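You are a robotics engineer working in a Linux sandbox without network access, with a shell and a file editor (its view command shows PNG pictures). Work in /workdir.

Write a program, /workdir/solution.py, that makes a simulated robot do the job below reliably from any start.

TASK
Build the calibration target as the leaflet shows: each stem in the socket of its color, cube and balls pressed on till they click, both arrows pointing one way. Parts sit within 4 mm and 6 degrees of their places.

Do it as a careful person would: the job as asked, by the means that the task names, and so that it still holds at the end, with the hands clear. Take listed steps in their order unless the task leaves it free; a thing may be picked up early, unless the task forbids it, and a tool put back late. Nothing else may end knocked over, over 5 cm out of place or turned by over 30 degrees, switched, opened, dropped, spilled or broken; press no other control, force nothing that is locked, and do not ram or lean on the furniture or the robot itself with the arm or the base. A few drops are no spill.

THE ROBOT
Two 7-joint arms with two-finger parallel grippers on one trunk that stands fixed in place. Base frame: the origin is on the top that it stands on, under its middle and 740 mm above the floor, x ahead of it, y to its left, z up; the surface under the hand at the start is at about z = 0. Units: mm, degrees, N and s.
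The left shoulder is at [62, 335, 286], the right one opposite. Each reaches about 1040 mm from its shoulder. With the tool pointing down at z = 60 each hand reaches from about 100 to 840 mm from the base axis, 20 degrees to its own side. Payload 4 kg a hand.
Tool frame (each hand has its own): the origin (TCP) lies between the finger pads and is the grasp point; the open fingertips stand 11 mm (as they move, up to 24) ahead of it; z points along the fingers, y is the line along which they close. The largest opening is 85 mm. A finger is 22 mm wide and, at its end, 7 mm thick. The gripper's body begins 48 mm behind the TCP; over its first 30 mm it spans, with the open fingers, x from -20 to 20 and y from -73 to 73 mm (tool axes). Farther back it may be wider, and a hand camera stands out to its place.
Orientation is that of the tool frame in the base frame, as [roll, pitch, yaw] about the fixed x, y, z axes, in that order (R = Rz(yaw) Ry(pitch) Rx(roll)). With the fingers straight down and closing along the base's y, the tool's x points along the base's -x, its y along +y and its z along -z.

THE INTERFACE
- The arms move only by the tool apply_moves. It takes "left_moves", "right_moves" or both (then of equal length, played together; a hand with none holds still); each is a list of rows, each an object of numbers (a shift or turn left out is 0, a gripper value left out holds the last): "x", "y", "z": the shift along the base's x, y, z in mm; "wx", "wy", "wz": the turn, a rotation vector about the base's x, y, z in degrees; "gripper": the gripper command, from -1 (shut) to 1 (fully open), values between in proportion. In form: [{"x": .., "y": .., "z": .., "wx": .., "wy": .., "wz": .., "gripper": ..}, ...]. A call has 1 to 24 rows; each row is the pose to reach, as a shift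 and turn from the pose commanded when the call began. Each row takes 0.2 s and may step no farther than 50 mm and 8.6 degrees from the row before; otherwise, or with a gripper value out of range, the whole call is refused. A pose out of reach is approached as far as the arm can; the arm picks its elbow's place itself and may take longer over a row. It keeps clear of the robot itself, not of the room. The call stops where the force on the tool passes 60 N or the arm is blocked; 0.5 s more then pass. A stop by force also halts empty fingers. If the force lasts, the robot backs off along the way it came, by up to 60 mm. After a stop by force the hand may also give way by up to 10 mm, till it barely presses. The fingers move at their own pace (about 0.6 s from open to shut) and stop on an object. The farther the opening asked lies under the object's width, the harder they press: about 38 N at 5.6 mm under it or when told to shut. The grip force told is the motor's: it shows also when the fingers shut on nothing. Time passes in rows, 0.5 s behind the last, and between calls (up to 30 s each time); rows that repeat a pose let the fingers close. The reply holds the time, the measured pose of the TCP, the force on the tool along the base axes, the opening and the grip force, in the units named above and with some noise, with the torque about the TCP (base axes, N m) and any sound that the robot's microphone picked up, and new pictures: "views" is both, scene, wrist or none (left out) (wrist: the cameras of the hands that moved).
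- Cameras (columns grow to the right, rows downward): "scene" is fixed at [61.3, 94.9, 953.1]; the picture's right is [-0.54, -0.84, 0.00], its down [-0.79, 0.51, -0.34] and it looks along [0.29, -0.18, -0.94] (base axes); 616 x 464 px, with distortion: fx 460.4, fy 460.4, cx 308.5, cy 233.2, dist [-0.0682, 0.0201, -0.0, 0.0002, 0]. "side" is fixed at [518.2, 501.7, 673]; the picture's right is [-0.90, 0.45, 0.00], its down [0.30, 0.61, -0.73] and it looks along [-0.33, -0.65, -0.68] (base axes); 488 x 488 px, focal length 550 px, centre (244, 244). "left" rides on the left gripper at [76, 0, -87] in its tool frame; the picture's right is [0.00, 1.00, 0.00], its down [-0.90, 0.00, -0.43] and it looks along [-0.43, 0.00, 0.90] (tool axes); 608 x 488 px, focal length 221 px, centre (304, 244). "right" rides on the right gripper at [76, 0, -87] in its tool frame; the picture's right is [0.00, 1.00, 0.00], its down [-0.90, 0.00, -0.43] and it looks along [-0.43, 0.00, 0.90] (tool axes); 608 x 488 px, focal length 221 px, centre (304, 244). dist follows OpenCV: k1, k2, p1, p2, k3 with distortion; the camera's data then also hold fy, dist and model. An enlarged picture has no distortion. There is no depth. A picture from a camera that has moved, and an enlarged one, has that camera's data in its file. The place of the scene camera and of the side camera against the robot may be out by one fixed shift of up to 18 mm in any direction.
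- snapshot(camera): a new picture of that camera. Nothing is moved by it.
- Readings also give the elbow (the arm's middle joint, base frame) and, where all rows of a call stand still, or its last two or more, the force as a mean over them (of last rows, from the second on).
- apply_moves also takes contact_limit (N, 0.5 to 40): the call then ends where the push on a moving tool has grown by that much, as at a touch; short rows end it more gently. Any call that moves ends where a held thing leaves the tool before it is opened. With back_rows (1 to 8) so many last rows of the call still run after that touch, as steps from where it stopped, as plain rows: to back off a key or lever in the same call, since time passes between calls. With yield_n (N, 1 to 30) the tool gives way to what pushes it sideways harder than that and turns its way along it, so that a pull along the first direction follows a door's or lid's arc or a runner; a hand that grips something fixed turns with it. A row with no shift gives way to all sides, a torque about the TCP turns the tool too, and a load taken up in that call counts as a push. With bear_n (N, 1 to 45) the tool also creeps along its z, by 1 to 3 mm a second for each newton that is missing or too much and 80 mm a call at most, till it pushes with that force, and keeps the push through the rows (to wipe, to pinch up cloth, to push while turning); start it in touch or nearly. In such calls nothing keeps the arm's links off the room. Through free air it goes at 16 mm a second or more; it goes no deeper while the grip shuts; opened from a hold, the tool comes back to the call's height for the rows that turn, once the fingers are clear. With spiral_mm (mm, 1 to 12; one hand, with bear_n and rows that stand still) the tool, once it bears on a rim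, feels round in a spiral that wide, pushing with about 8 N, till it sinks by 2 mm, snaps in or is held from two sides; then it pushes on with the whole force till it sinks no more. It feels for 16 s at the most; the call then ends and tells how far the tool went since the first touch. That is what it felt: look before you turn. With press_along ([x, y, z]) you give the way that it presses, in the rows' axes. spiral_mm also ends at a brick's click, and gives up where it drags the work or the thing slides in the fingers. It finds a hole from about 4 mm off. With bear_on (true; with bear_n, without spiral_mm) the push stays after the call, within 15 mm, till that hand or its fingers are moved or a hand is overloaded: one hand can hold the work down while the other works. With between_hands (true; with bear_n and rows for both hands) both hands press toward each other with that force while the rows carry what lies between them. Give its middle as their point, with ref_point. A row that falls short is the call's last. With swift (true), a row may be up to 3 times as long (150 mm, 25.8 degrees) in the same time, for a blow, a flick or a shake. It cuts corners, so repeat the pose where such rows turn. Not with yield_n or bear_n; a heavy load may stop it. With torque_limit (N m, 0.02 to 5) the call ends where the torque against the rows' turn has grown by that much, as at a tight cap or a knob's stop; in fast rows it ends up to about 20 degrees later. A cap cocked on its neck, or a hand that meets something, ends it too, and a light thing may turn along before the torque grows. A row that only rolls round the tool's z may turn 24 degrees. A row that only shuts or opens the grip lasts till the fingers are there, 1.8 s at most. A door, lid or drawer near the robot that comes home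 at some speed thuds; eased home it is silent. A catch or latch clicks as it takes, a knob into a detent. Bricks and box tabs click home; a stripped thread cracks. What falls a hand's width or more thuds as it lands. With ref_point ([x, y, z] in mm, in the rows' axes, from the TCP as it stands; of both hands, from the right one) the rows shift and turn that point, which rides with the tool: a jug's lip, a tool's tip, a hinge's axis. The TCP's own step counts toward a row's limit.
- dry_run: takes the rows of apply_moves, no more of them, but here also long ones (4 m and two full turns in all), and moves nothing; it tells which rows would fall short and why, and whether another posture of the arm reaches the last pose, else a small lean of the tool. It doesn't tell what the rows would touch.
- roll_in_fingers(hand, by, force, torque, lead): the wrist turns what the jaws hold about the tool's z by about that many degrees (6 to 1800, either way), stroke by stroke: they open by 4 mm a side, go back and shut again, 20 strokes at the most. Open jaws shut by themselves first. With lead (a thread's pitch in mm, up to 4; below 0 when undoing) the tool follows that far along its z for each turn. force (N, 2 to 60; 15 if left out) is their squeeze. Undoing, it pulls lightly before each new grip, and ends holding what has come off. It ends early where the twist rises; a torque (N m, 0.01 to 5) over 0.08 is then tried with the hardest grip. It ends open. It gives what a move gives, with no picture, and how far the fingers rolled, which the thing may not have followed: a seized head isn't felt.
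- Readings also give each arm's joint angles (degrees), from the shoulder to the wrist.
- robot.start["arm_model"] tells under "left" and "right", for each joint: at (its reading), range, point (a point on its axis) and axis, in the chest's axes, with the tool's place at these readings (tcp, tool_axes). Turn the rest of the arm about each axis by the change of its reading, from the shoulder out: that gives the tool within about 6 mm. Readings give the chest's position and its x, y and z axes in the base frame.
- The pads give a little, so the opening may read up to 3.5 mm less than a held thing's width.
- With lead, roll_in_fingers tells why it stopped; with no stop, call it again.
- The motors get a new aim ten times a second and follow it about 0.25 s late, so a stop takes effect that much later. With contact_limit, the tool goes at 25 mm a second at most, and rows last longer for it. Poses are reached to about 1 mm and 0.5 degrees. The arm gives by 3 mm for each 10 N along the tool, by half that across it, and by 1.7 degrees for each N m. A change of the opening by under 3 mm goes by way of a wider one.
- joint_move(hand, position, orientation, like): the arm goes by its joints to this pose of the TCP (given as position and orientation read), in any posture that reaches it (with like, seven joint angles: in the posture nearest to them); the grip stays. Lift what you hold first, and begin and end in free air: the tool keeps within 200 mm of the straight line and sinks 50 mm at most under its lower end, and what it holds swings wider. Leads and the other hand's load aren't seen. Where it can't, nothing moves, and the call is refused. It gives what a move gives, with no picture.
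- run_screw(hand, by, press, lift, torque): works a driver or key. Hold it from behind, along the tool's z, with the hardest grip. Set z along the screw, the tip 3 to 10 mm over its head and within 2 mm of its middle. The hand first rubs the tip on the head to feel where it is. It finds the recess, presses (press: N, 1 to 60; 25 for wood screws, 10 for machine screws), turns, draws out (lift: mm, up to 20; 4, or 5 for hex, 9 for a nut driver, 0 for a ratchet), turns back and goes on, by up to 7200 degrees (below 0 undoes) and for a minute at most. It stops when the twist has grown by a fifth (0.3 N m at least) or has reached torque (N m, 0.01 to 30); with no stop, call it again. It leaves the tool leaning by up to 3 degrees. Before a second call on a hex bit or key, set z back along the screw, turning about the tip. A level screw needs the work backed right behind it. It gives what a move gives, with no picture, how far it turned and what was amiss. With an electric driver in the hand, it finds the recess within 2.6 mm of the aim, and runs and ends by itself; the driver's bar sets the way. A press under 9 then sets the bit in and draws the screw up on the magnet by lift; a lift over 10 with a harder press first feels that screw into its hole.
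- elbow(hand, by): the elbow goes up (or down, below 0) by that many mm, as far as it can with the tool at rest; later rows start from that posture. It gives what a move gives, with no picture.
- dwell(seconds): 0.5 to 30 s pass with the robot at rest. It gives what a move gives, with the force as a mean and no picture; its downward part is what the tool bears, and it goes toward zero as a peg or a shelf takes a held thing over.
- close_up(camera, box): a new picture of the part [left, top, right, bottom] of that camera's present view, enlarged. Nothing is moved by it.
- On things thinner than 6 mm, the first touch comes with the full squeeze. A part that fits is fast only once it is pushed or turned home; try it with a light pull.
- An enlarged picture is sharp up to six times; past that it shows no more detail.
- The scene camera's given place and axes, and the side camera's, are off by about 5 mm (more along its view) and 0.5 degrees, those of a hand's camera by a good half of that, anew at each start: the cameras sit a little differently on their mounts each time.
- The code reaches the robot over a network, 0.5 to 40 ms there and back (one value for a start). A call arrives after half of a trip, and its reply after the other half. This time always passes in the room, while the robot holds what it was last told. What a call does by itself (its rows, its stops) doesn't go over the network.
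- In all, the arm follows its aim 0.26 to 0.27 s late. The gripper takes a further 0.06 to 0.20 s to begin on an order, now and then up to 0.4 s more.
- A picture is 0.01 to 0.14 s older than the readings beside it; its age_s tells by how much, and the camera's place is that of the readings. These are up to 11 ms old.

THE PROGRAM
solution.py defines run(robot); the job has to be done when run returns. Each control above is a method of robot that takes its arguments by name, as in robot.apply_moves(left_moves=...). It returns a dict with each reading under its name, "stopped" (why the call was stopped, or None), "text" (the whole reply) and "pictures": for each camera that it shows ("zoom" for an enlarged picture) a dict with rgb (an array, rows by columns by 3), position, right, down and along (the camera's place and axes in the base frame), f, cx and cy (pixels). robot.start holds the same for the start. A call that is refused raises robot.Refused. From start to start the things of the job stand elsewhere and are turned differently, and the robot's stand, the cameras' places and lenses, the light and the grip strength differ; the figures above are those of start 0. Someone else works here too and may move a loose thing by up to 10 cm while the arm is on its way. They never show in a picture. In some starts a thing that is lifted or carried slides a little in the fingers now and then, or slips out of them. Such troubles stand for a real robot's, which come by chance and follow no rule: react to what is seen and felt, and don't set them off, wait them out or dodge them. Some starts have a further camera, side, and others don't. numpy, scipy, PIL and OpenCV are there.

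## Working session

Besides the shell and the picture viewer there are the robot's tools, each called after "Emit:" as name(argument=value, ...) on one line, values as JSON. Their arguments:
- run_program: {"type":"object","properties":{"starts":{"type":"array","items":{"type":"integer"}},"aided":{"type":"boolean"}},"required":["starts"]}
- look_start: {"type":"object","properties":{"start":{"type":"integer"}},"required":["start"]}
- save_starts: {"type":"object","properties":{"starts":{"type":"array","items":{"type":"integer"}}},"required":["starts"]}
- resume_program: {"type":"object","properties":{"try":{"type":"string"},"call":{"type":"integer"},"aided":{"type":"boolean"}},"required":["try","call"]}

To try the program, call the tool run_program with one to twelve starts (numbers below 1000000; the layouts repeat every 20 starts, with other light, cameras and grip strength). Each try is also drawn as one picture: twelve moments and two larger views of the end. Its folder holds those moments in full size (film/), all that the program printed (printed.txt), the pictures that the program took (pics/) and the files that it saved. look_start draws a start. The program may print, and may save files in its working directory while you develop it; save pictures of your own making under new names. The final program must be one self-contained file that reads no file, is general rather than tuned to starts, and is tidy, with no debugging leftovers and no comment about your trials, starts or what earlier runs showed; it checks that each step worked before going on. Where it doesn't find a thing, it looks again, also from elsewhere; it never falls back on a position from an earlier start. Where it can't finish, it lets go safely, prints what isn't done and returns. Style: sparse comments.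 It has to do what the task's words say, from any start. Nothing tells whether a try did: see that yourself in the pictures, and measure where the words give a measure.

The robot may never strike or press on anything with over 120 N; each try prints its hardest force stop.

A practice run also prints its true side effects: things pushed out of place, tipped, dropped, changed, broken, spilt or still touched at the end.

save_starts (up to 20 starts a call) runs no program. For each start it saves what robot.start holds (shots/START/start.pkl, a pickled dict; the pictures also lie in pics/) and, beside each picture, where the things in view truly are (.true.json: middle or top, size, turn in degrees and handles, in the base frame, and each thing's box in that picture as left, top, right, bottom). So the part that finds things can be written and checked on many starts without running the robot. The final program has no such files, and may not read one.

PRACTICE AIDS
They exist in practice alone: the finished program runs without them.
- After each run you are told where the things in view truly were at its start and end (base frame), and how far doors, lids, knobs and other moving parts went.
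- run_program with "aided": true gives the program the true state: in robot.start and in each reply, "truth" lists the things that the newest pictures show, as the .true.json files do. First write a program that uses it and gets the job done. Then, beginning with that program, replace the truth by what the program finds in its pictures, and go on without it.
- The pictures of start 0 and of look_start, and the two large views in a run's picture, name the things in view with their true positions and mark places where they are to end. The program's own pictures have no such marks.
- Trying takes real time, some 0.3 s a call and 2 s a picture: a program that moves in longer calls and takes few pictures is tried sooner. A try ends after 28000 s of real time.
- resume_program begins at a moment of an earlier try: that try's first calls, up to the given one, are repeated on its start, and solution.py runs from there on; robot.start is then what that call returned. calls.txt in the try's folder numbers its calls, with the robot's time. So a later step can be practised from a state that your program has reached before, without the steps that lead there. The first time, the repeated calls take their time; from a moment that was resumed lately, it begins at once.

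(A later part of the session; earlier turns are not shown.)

Emit:
run_program(starts=[21,22,23,24,26,28,29,31,33,36,37,39], aided=true)

```text
start 21: the program ran to its end; ended at 2315 s after 1851 calls; force stops 0; side effects: none; picture: runs/029_start21/film.png
truly, at the start (base frame, mm): target base middle [326.0, 16.0, 23.0], turned 1.0 degrees; green stem middle [248.0, 303.0, 58.0], turned -111.0 degrees; red stem middle [230.0, 257.0, 38.0], turned -111.0 degrees; blue stem middle [212.0, 210.0, 68.0], turned -111.0 degrees; yellow stem middle [194.0, 163.0, 48.0], turned -111.0 degrees; marker ball middle [193.0, 59.0, 16.0], turned -74.0 degrees; marker ball middle [111.0, -88.0, 16.0], turned 92.0 degrees; marker ball middle [145.0, -242.0, 16.0], turned 68.0 degrees; marker ball middle [401.0, -110.0, 16.0], turned 98.0 degrees; code cube middle [324.0, -193.0, 20.0], turned -124.0 degrees; pen pot middle [555.0, 400.0, 49.0], turned -90.0 degrees; leaflet middle [555.0, 101.0, 133.0], turned -85.0 degrees; stem holder middle [221.0, 233.0, 11.0], turned -111.0 degrees; notebook middle [555.0, -420.0, 7.0], turned -96.0 degrees
truly, at the end (base frame, mm): target base middle [326.0, 16.0, 23.0], turned 1.0 degrees; green stem middle [371.0, 69.0, 68.0], turned 34.0 degrees; red stem middle [270.0, -25.0, 48.0], turned -110.0 degrees; blue stem middle [275.0, 64.0, 78.0], turned -111.0 degrees; yellow stem middle [386.0, -17.0, 58.0], turned -4.0 degrees; marker ball middle [371.0, 69.0, 128.0], turned -133.0 degrees; marker ball middle [136.0, -590.0, 16.0], turned 76.0 degrees; marker ball middle [270.0, -25.0, 88.0], turned 71.0 degrees; marker ball middle [386.0, -17.0, 108.0], turned 84.0 degrees; code cube middle [326.0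, 16.0, 54.0], turned 1.0 degrees; pen pot middle [555.0, 400.0, 49.0], turned -90.0 degrees; notebook middle [555.0, -420.0, 7.0], turned -96.0 degrees; leaflet middle [555.0, 101.0, 133.0], turned -85.0 degrees; stem holder middle [220.0, 233.0, 11.0], turned -111.0 degrees
Not done: ball on the blue stem

start 22: the program crashed; ended at 577 s after 471 calls; force stops 0; side effects: target yellow is still touched; picture: runs/029_start22/film.png
truly, at the start (base frame, mm): target base middle [230.0, 87.0, 23.0], turned 149.0 degrees; green stem middle [483.0, 280.0, 58.0], turned -124.0 degrees; red stem middle [455.0, 238.0, 38.0], turned -124.0 degrees; blue stem middle [428.0, 197.0, 68.0], turned -124.0 degrees; yellow stem middle [400.0, 155.0, 48.0], turned -124.0 degrees; marker ball middle [439.0, 41.0, 16.0], turned -92.0 degrees; marker ball middle [175.0, -265.0, 16.0], turned 19.0 degrees; marker ball middle [177.0, -87.0, 16.0], turned 123.0 degrees; marker ball middle [191.0, -156.0, 16.0], turned -116.0 degrees; code cube middle [137.0, -208.0, 20.0], turned -149.0 degrees; leaflet middle [493.0, -169.0, 133.0], turned -138.0 degrees; stem holder middle [442.0, 218.0, 11.0], turned -124.0 degrees; pen pot middle [781.0, 138.0, 49.0], turned -135.0 degrees
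truly, at the end (base frame, mm): target base middle [230.0, 87.0, 23.0], turned 149.0 degrees; green stem middle [164.0, 67.0, 68.0], turned 139.0 degrees; red stem middle [455.0, 239.0, 38.0], turned -124.0 degrees; blue stem middle [248.0, 20.0, 78.0], turned -70.0 degrees; yellow stem middle [260.0, -60.0, 338.0], turned -127.0 degrees; marker ball middle [439.0, 41.0, 16.0], turned -92.0 degrees; marker ball middle [175.0, -265.0, 16.0], turned 19.0 degrees; marker ball middle [177.0, -87.0, 16.0], turned 123.0 degrees; marker ball middle [191.0, -156.0, 16.0], turned -116.0 degrees; code cube middle [230.0, 87.0, 54.0], turned 149.0 degrees; leaflet middle [493.0, -169.0, 133.0], turned -138.0 degrees; stem holder middle [441.0, 218.0, 11.0], turned -124.0 degrees
Traceback (most recent call last):
  File "solution.py", line 1869, in run
    try: _run(_Rec(robot))
         ~~~~^^^^^^^^^^^^^
  File "solution.py", line 1747, in run
    Job(robot).run()
    ~~~~~~~~~~~~~~^^
  File "solution.py", line 1841, in _run_all
    if not isinstance(part, Ball) or part.stem.done: self.fit_part(part)
                                                     ~~~~~~~~~~~~~^^^^^^
  File "solution.py", line 1697, in fit_part
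    self.survey(part)
    ~~~~~~~~~~~^^^^^^
  File "solution.py", line 1775, in _survey
    _ALL.clear(); return _sv(j, *a)
                         ~~~^^^^^^^
  File "solution.py", line 1763, in g
    r = f(*a, **k); after(r, *a, **k); return r
  File "solution.py", line 1219, in survey
    self.assign(overviews, wanted)
    ~~~~~~~~~~~^^^^^^^^^^^^^^^^^^^
  File "solution.py", line 1763, in g
    r = f(*a, **k); after(r, *a, **k); return r
                    ~~~~~^^^^^^^^^^^^
  File "solution.py", line 1777, in <lambda>
    _wrap(Job, 'assign', lambda r, j, o, p: p and _log('assign', p.name, p.pose is not None and p.middle(p.pose)[:2], '?' * p.doubtful, 'TRUE', *[(t['centre'], t['tilt']) for t in _ALL.values() if t['name'] == ('marker ball' if isinstance(p, Ball) else 'code cube' if isinstance(p, Cube) else p.name) and (t['centre'][2] < 80 or not isinstance(p, Ball))]))
                                                                                                                      ~~~~^~~~~~~~~~~~
TypeError: can't multiply sequence by non-int of type 'numpy.bool'

start 23: the program ran to its end; ended at 867 s after 648 calls; force stops 0; side effects: none; picture: runs/029_start23/film.png
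truly, at the start (base frame, mm): target base middle [202.0, 10.0, 23.0], turned 102.0 degrees; green stem middle [200.0, 360.0, 58.0], turned -103.0 degrees; red stem middle [189.0, 311.0, 38.0], turned -103.0 degrees; blue stem middle [177.0, 263.0, 68.0], turned -103.0 degrees; yellow stem middle [165.0, 214.0, 48.0], turned -103.0 degrees; marker ball middle [136.0, -224.0, 16.0], turned 71.0 degrees; marker ball middle [357.0, -235.0, 16.0], turned -32.0 degrees; marker ball middle [348.0, -34.0, 16.0], turned -33.0 degrees; marker ball middle [359.0, -291.0, 16.0], turned -77.0 degrees; code cube middle [199.0, -237.0, 20.0], turned -141.0 degrees; leaflet middle [511.0, -6.0, 133.0], turned -91.0 degrees; pen pot middle [505.0, 400.0, 49.0], turned -90.0 degrees; notebook middle [505.0, -420.0, 7.0], turned -96.0 degrees; stem holder middle [183.0, 287.0, 11.0], turned -103.0 degrees
truly, at the end (base frame, mm): target base middle [202.0, 10.0, 23.0], turned 102.0 degrees; green stem middle [141.0, 44.0, 68.0], turned -106.0 degrees; red stem middle [252.0, -37.0, 48.0], turned -77.0 degrees; blue stem middle [165.0, -49.0, 78.0], turned -106.0 degrees; yellow stem middle [222.0, 75.0, 58.0], turned -99.0 degrees; marker ball middle [252.0, -37.0, 88.0], turned 68.0 degrees; marker ball middle [222.0, 75.0, 108.0], turned -36.0 degrees; marker ball middle [165.0, -49.0, 148.0], turned -116.0 degrees; marker ball middle [141.0, 44.0, 128.0], turned -80.0 degrees; code cube middle [202.0, 10.0, 54.0], turned 102.0 degrees; pen pot middle [505.0, 400.0, 49.0], turned -90.0 degrees; notebook middle [505.0, -420.0, 7.0], turned -96.0 degrees; stem holder middle [183.0, 287.0, 11.0], turned -103.0 degrees
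The target is built.

start 24: the program ran to its end; ended at 2449 s after 1933 calls; force stops 1, the hardest at 60 N; side effects: none; picture: runs/029_start24/film.png
truly, at the start (base frame, mm): target base middle [223.0, -65.0, 23.0], turned -82.0 degrees; green stem middle [181.0, 240.0, 58.0], turned -60.0 degrees; red stem middle [206.0, 197.0, 38.0], turned -60.0 degrees; blue stem middle [231.0, 154.0, 68.0], turned -60.0 degrees; yellow stem middle [256.0, 110.0, 48.0], turned -60.0 degrees; marker ball middle [14.0, -127.0, 16.0], turned -32.0 degrees; marker ball middle [82.0, 7.0, 16.0], turned 57.0 degrees; marker ball middle [328.0, -281.0, 16.0], turned -91.0 degrees; marker ball middle [273.0, -202.0, 16.0], turned 44.0 degrees; code cube middle [194.0, -276.0, 20.0], turned 100.0 degrees; leaflet middle [450.0, -6.0, 133.0], turned -89.0 degrees; pen pot middle [455.0, 350.0, 49.0], turned -90.0 degrees; stem holder middle [219.0, 175.0, 11.0], turned -60.0 degrees; notebook middle [455.0, -470.0, 7.0], turned -96.0 degrees
truly, at the end (base frame, mm): target base middle [223.0, -65.0, 23.0], turned -82.0 degrees; green stem middle [347.0, -41.0, 6.0], turned 2.0 degrees; red stem middle [176.0, -16.0, 48.0], turned -52.0 degrees; blue stem middle [264.0, -9.0, 78.0], turned -67.0 degrees; yellow stem middle [198.0, -129.0, 58.0], turned -67.0 degrees; marker ball middle [176.0, -16.0, 88.0], turned -38.0 degrees; marker ball middle [282.0, -101.0, 48.0], turned 123.0 degrees; marker ball middle [198.0, -129.0, 108.0], turned -67.0 degrees; marker ball middle [415.0, -250.0, 16.0], turned 79.0 degrees; code cube middle [223.0, -65.0, 54.0], turned -82.0 degrees; pen pot middle [455.0, 350.0, 49.0], turned -90.0 degrees; notebook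 middle [455.0, -470.0, 7.0], turned -96.0 degrees
Not done: ball on the green stem, ball on the blue stem

start 26: the program ran to its end; ended at 754 s after 657 calls; force stops 0; side effects: none; picture: runs/029_start26/film.png
truly, at the start (base frame, mm): target base middle [281.0, -50.0, 23.0], turned 91.0 degrees; green stem middle [238.0, 260.0, 58.0], turned -112.0 degrees; red stem middle [219.0, 213.0, 38.0], turned -112.0 degrees; blue stem middle [200.0, 167.0, 68.0], turned -112.0 degrees; yellow stem middle [181.0, 121.0, 48.0], turned -112.0 degrees; marker ball middle [139.0, -58.0, 16.0], turned 69.0 degrees; marker ball middle [68.0, -180.0, 16.0], turned -163.0 degrees; marker ball middle [319.0, -294.0, 16.0], turned 82.0 degrees; marker ball middle [486.0, -284.0, 16.0], turned 127.0 degrees; code cube middle [390.0, -222.0, 20.0], turned -164.0 degrees; leaflet middle [560.0, 66.0, 133.0], turned -92.0 degrees; notebook middle [555.0, -420.0, 7.0], turned -96.0 degrees; stem holder middle [209.0, 190.0, 11.0], turned -112.0 degrees; pen pot middle [555.0, 400.0, 49.0], turned -90.0 degrees
truly, at the end (base frame, mm): target base middle [281.0, -50.0, 23.0], turned 91.0 degrees; green stem middle [229.0, -4.0, 68.0], turned -114.0 degrees; red stem middle [322.0, -106.0, 48.0], turned -111.0 degrees; blue stem middle [234.0, -100.0, 78.0], turned -111.0 degrees; yellow stem middle [315.0, 11.0, 58.0], turned -117.0 degrees; marker ball middle [229.0, -4.0, 128.0], turned 69.0 degrees; marker ball middle [315.0, 11.0, 108.0], turned -163.0 degrees; marker ball middle [234.0, -100.0, 148.0], turned -113.0 degrees; marker ball middle [322.0, -106.0, 88.0], turned 129.0 degrees; code cube middle [281.0, -50.0, 54.0], turned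 90.0 degrees; pen pot middle [555.0, 400.0, 49.0], turned -90.0 degrees; notebook middle [555.0, -420.0, 7.0], turned -96.0 degrees
The target is built.

start 28: the program ran to its end; ended at 704 s after 641 calls; force stops 0; side effects: none; picture: runs/029_start28/film.png
truly, at the start (base frame, mm): target base middle [181.0, 57.0, 23.0], turned 162.0 degrees; green stem middle [268.0, 395.0, 58.0], turned -104.0 degrees; red stem middle [256.0, 346.0, 38.0], turned -104.0 degrees; blue stem middle [243.0, 298.0, 68.0], turned -104.0 degrees; yellow stem middle [231.0, 249.0, 48.0], turned -104.0 degrees; marker ball middle [424.0, -204.0, 16.0], turned -155.0 degrees; marker ball middle [221.0, -130.0, 16.0], turned -173.0 degrees; marker ball middle [172.0, -248.0, 16.0], turned 9.0 degrees; marker ball middle [323.0, -153.0, 16.0], turned -119.0 degrees; code cube middle [46.0, -187.0, 20.0], turned 58.0 degrees; pen pot middle [505.0, 450.0, 49.0], turned -90.0 degrees; leaflet middle [473.0, 62.0, 133.0], turned -89.0 degrees; stem holder middle [250.0, 322.0, 11.0], turned -104.0 degrees
truly, at the end (base frame, mm): target base middle [181.0, 57.0, 23.0], turned 162.0 degrees; green stem middle [121.0, 21.0, 68.0], turned -97.0 degrees; red stem middle [246.0, 78.0, 48.0], turned -137.0 degrees; blue stem middle [214.0, -4.0, 78.0], turned -107.0 degrees; yellow stem middle [133.0, 108.0, 58.0], turned -107.0 degrees; marker ball middle [121.0, 21.0, 128.0], turned -142.0 degrees; marker ball middle [133.0, 108.0, 108.0], turned 99.0 degrees; marker ball middle [246.0, 78.0, 88.0], turned 7.0 degrees; marker ball middle [214.0, -4.0, 148.0], turned -126.0 degrees; code cube middle [181.0, 57.0, 54.0], turned 163.0 degrees; pen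 pot middle [505.0, 450.0, 49.0], turned -90.0 degrees; notebook middle [505.0, -370.0, 7.0], turned -96.0 degrees; stem holder middle [250.0, 323.0, 11.0], turned -104.0 degrees; leaflet middle [473.0, 62.0, 133.0], turned -89.0 degrees
The target is built.

start 29: the program ran to its end; ended at 931 s after 724 calls; force stops 0; side effects: none; picture: runs/029_start29/film.png
truly, at the start (base frame, mm): target base middle [328.0, -32.0, 23.0], turned -113.0 degrees; green stem middle [359.0, 339.0, 58.0], turned -90.0 degrees; red stem middle [359.0, 289.0, 38.0], turned -90.0 degrees; blue stem middle [359.0, 239.0, 68.0], turned -90.0 degrees; yellow stem middle [359.0, 189.0, 48.0], turned -90.0 degrees; marker ball middle [144.0, -230.0, 16.0], turned -162.0 degrees; marker ball middle [392.0, -209.0, 16.0], turned -95.0 degrees; marker ball middle [298.0, -272.0, 16.0], turned 108.0 degrees; marker ball middle [108.0, -145.0, 16.0], turned -74.0 degrees; code cube middle [278.0, -206.0, 20.0], turned -1.0 degrees; pen pot middle [555.0, 400.0, 49.0], turned -90.0 degrees; stem holder middle [359.0, 264.0, 11.0], turned -90.0 degrees; leaflet middle [567.0, 14.0, 133.0], turned -92.0 degrees; notebook middle [555.0, -420.0, 7.0], turned -96.0 degrees
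truly, at the end (base frame, mm): target base middle [328.0, -32.0, 23.0], turned -113.0 degrees; green stem middle [358.0, -94.0, 68.0], turned -86.0 degrees; red stem middle [313.0, 36.0, 48.0], turned -113.0 degrees; blue stem middle [392.0, -4.0, 78.0], turned -98.0 degrees; yellow stem middle [274.0, -73.0, 58.0], turned -75.0 degrees; marker ball middle [392.0, -4.0, 148.0], turned 145.0 degrees; marker ball middle [358.0, -94.0, 128.0], turned -62.0 degrees; marker ball middle [313.0, 36.0, 88.0], turned 101.0 degrees; marker ball middle [274.0, -73.0, 108.0], turned -67.0 degrees; code cube middle [328.0, -32.0, 54.0], turned -113.0 degrees; pen pot middle [555.0, 400.0, 49.0], turned -90.0 degrees; stem holder middle [358.0, 264.0, 11.0], turned -90.0 degrees; notebook middle [555.0, -420.0, 7.0], turned -96.0 degrees
The target is built.

start 31: the program ran to its end; ended at 1587 s after 1213 calls; force stops 0; side effects: none; picture: runs/029_start31/film.png
truly, at the start (base frame, mm): target base middle [348.0, 57.0, 23.0], turned -89.0 degrees; green stem middle [316.0, 395.0, 58.0], turned -96.0 degrees; red stem middle [311.0, 346.0, 38.0], turned -96.0 degrees; blue stem middle [305.0, 296.0, 68.0], turned -96.0 degrees; yellow stem middle [300.0, 246.0, 48.0], turned -96.0 degrees; marker ball middle [295.0, -98.0, 16.0], turned -151.0 degrees; marker ball middle [184.0, -186.0, 16.0], turned 110.0 degrees; marker ball middle [408.0, -106.0, 16.0], turned -9.0 degrees; marker ball middle [256.0, -327.0, 16.0], turned -47.0 degrees; code cube middle [84.0, -118.0, 20.0], turned -36.0 degrees; leaflet middle [552.0, 88.0, 133.0], turned -91.0 degrees; pen pot middle [555.0, 450.0, 49.0], turned -90.0 degrees; stem holder middle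 [308.0, 321.0, 11.0], turned -96.0 degrees; notebook middle [555.0, -370.0, 7.0], turned -96.0 degrees
truly, at the end (base frame, mm): target base middle [348.0, 57.0, 23.0], turned -89.0 degrees; green stem middle [401.0, 12.0, 68.0], turned 179.0 degrees; red stem middle [308.0, 113.0, 48.0], turned -96.0 degrees; blue stem middle [396.0, 108.0, 78.0], turned -49.0 degrees; yellow stem middle [315.0, -3.0, 58.0], turned -113.0 degrees; marker ball middle [401.0, 12.0, 128.0], turned -95.0 degrees; marker ball middle [315.0, -3.0, 108.0], turned -161.0 degrees; marker ball middle [308.0, 113.0, 88.0], turned 5.0 degrees; marker ball middle [396.0, 108.0, 148.0], turned 92.0 degrees; code cube middle [348.0, 57.0, 54.0], turned -89.0 degrees; pen pot middle [555.0, 450.0, 49.0], turned -90.0 degrees; stem holder middle [307.0, 320.0, 11.0], turned -96.0 degrees; notebook middle [555.0, -370.0, 7.0], turned -96.0 degrees; leaflet middle [552.0, 88.0, 133.0], turned -91.0 degrees
The target is built.

start 33: the program ran to its end; ended at 876 s after 716 calls; force stops 0; side effects: none; picture: runs/029_start33/film.png
truly, at the start (base frame, mm): target base middle [227.0, -79.0, 23.0], turned -100.0 degrees; green stem middle [232.0, 229.0, 58.0], turned -101.0 degrees; red stem middle [222.0, 180.0, 38.0], turned -101.0 degrees; blue stem middle [212.0, 131.0, 68.0], turned -101.0 degrees; yellow stem middle [203.0, 82.0, 48.0], turned -101.0 degrees; marker ball middle [206.0, -248.0, 16.0], turned -59.0 degrees; marker ball middle [352.0, -501.0, 16.0], turned -31.0 degrees; marker ball middle [360.0, -389.0, 16.0], turned -11.0 degrees; marker ball middle [311.0, -267.0, 16.0], turned 29.0 degrees; code cube middle [175.0, -372.0, 20.0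], turned 47.0 degrees; leaflet middle [510.0, -118.0, 133.0], turned -90.0 degrees; notebook middle [505.0, -520.0, 7.0], turned -96.0 degrees; stem holder middle [217.0, 156.0, 11.0], turned -101.0 degrees; pen pot middle [505.0, 300.0, 49.0], turned -90.0 degrees; parts bin middle [505.0, -820.0, 63.0], turned -88.0 degrees
truly, at the end (base frame, mm): target base middle [227.0, -80.0, 23.0], turned -100.0 degrees; green stem middle [271.0, -134.0, 68.0], turned 93.0 degrees; red stem middle [197.0, -17.0, 48.0], turned -92.0 degrees; blue stem middle [283.0, -38.0, 78.0], turned -83.0 degrees; yellow stem middle [184.0, -133.0, 58.0], turned -98.0 degrees; marker ball middle [197.0, -17.0, 88.0], turned -52.0 degrees; marker ball middle [283.0, -38.0, 148.0], turned -89.0 degrees; marker ball middle [271.0, -134.0, 128.0], turned 0.0 degrees; marker ball middle [184.0, -133.0, 108.0], turned 39.0 degrees; code cube middle [227.0, -80.0, 54.0], turned -100.0 degrees; pen pot middle [506.0, 300.0, 49.0], turned -90.0 degrees; leaflet middle [510.0, -118.0, 133.0], turned -90.0 degrees; notebook middle [505.0, -520.0, 7.0], turned -96.0 degrees
The target is built.

start 36: the program ran to its end; ended at 408 s after 372 calls; force stops 0; side effects: none; picture: runs/029_start36/film.png
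truly, at the start (base frame, mm): target base middle [249.0, -58.0, 23.0], turned -25.0 degrees; green stem middle [328.0, 277.0, 58.0], turned -111.0 degrees; red stem middle [310.0, 230.0, 38.0], turned -111.0 degrees; blue stem middle [292.0, 184.0, 68.0], turned -111.0 degrees; yellow stem middle [274.0, 137.0, 48.0], turned -111.0 degrees; marker ball middle [339.0, -277.0, 16.0], turned 69.0 degrees; marker ball middle [134.0, -228.0, 16.0], turned 7.0 degrees; marker ball middle [299.0, -385.0, 16.0], turned -6.0 degrees; marker ball middle [306.0, -476.0, 16.0], turned 89.0 degrees; code cube middle [451.0, -341.0, 20.0], turned -167.0 degrees; leaflet middle [512.0, -5.0, 133.0], turned -89.0 degrees; notebook middle [555.0, -470.0, 7.0], turned -96.0 degrees; stem holder middle [301.0, 207.0, 11.0], turned -111.0 degrees; pen pot middle [555.0, 350.0, 49.0], turned -90.0 degrees
truly, at the end (base frame, mm): target base middle [249.0, -58.0, 23.0], turned -25.0 degrees; green stem middle [312.0, -30.0, 68.0], turned -100.0 degrees; red stem middle [181.0, -71.0, 48.0], turned -120.0 degrees; blue stem middle [224.0, 6.0, 78.0], turned -119.0 degrees; yellow stem middle [290.0, -114.0, 58.0], turned -99.0 degrees; marker ball middle [290.0, -114.0, 108.0], turned 75.0 degrees; marker ball middle [181.0, -71.0, 88.0], turned 12.0 degrees; marker ball middle [312.0, -30.0, 128.0], turned -3.0 degrees; marker ball middle [224.0, 6.0, 148.0], turned 114.0 degrees; code cube middle [249.0, -58.0, 54.0], turned -24.0 degrees; pen pot middle [555.0, 350.0, 49.0], turned -90.0 degrees; notebook middle [555.0, -470.0, 7.0], turned -96.0 degrees; stem holder middle [301.0, 207.0, 11.0], turned -111.0 degrees
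The target is built.

start 37: the program ran to its end; ended at 443 s after 380 calls; force stops 0; side effects: none; picture: runs/029_start37/film.png
truly, at the start (base frame, mm): target base middle [200.0, -128.0, 23.0], turned -68.0 degrees; green stem middle [277.0, 196.0, 58.0], turned -103.0 degrees; red stem middle [266.0, 147.0, 38.0], turned -103.0 degrees; blue stem middle [255.0, 99.0, 68.0], turned -103.0 degrees; yellow stem middle [244.0, 50.0, 48.0], turned -103.0 degrees; marker ball middle [350.0, -35.0, 16.0], turned -3.0 degrees; marker ball middle [458.0, -213.0, 16.0], turned -123.0 degrees; marker ball middle [449.0, -70.0, 16.0], turned 132.0 degrees; marker ball middle [453.0, -316.0, 16.0], turned 27.0 degrees; code cube middle [421.0, -418.0, 20.0], turned 164.0 degrees; leaflet middle [602.0, 26.0, 133.0], turned -90.0 degrees; notebook middle [605.0, -470.0, 7.0], turned -96.0 degrees; pen pot middle [605.0, 350.0, 49.0], turned -90.0 degrees; parts bin middle [605.0, -770.0, 63.0], turned -88.0 degrees; stem holder middle [261.0, 123.0, 11.0], turned -103.0 degrees
truly, at the end (base frame, mm): target base middle [200.0, -128.0, 23.0], turned -68.0 degrees; green stem middle [265.0, -151.0, 68.0], turned -111.0 degrees; red stem middle [142.0, -91.0, 48.0], turned -81.0 degrees; blue stem middle [226.0, -64.0, 78.0], turned -111.0 degrees; yellow stem middle [191.0, -197.0, 58.0], turned -110.0 degrees; marker ball middle [142.0, -91.0, 88.0], turned 4.0 degrees; marker ball middle [191.0, -197.0, 108.0], turned -130.0 degrees; marker ball middle [265.0, -151.0, 128.0], turned 132.0 degrees; marker ball middle [226.0, -64.0, 148.0], turned 35.0 degrees; code cube middle [200.0, -128.0, 54.0], turned -68.0 degrees; pen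 pot middle [605.0, 350.0, 49.0], turned -90.0 degrees; notebook middle [605.0, -470.0, 7.0], turned -96.0 degrees
The target is built.

start 39: the program ran to its end; ended at 907 s after 750 calls; force stops 0; side effects: none; picture: runs/029_start39/film.png
truly, at the start (base frame, mm): target base middle [281.0, -22.0, 23.0], turned -139.0 degrees; green stem middle [358.0, 329.0, 58.0], turned -83.0 degrees; red stem middle [364.0, 280.0, 38.0], turned -83.0 degrees; blue stem middle [370.0, 230.0, 68.0], turned -83.0 degrees; yellow stem middle [376.0, 180.0, 48.0], turned -83.0 degrees; marker ball middle [230.0, -407.0, 16.0], turned -157.0 degrees; marker ball middle [69.0, -91.0, 16.0], turned 143.0 degrees; marker ball middle [300.0, -401.0, 16.0], turned -33.0 degrees; marker ball middle [344.0, -347.0, 16.0], turned 83.0 degrees; code cube middle [258.0, -224.0, 20.0], turned 69.0 degrees; leaflet middle [564.0, 63.0, 133.0], turned -91.0 degrees; stem holder middle [367.0, 255.0, 11.0], turned -83.0 degrees; notebook middle [555.0, -420.0, 7.0], turned -96.0 degrees; pen pot middle [555.0, 400.0, 49.0], turned -90.0 degrees
truly, at the end (base frame, mm): target base middle [281.0, -22.0, 23.0], turned -139.0 degrees; green stem middle [280.0, -91.0, 68.0], turned -88.0 degrees; red stem middle [298.0, 46.0, 48.0], turned -98.0 degrees; blue stem middle [350.0, -26.0, 78.0], turned -83.0 degrees; yellow stem middle [214.0, -35.0, 58.0], turned -104.0 degrees; marker ball middle [298.0, 46.0, 88.0], turned -147.0 degrees; marker ball middle [350.0, -26.0, 148.0], turned 164.0 degrees; marker ball middle [214.0, -35.0, 108.0], turned -24.0 degrees; marker ball middle [280.0, -91.0, 128.0], turned -96.0 degrees; code cube middle [281.0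, -22.0, 54.0], turned -139.0 degrees; pen pot middle [555.0, 400.0, 49.0], turned -90.0 degrees; stem holder middle [367.0, 254.0, 11.0], turned -83.0 degrees; notebook middle [555.0, -420.0, 7.0], turned -96.0 degrees
The target is built.
```

```bash
cd /workdir; ls; ls dev; wc -l dev/src/*
```

```text
__pycache__
dev
pics
runs
shots
solution.py
start0
build.sh
dl.sh
e1.py
e2.py
e3.py
e4.py
e5.py
e6.py
e7.py
ed.py
first.py
geo1.py
geo2.py
geo3.py
geo4.py
harvest.py
hs.py
kin.py
log.txt
m.png
mont.py
old_20_arm.py
p1.py
p2.py
p3.py
p4.py
p5.py
p6.py
p7.py
p8.py
p9.py
replay.py
scenes0.png
scenes12.png
scenes18.png
scenes6.png
sets
sol.py
src
src_011
src_017
src_018
src_019
src_020
src_028
sumry.sh
t1.py
t10.py
t11.py
t12.py
t13.py
t14.py
t15.py
t16.py
t17.py
t18.py
t19.py
t2.py
t20.py
t21.py
t22.py
t23.py
t24.py
t25.py
t26.py
t27.py
t28.py
t3.py
t4.py
t5.py
t6.py
t7.py
t8.py
t9.py
tr.py
viz.py
xl2.py
xlib.py
  109 dev/src/00_head.py
  305 dev/src/10_vision.py
  212 dev/src/15_find.py
  213 dev/src/20_arm.py
  228 dev/src/30_parts.py
  680 dev/src/40_job.py
   61 dev/src/80_debug.py
   38 dev/src/85_drop.py.txt
   24 dev/src/90_record.py
 1870 total
```

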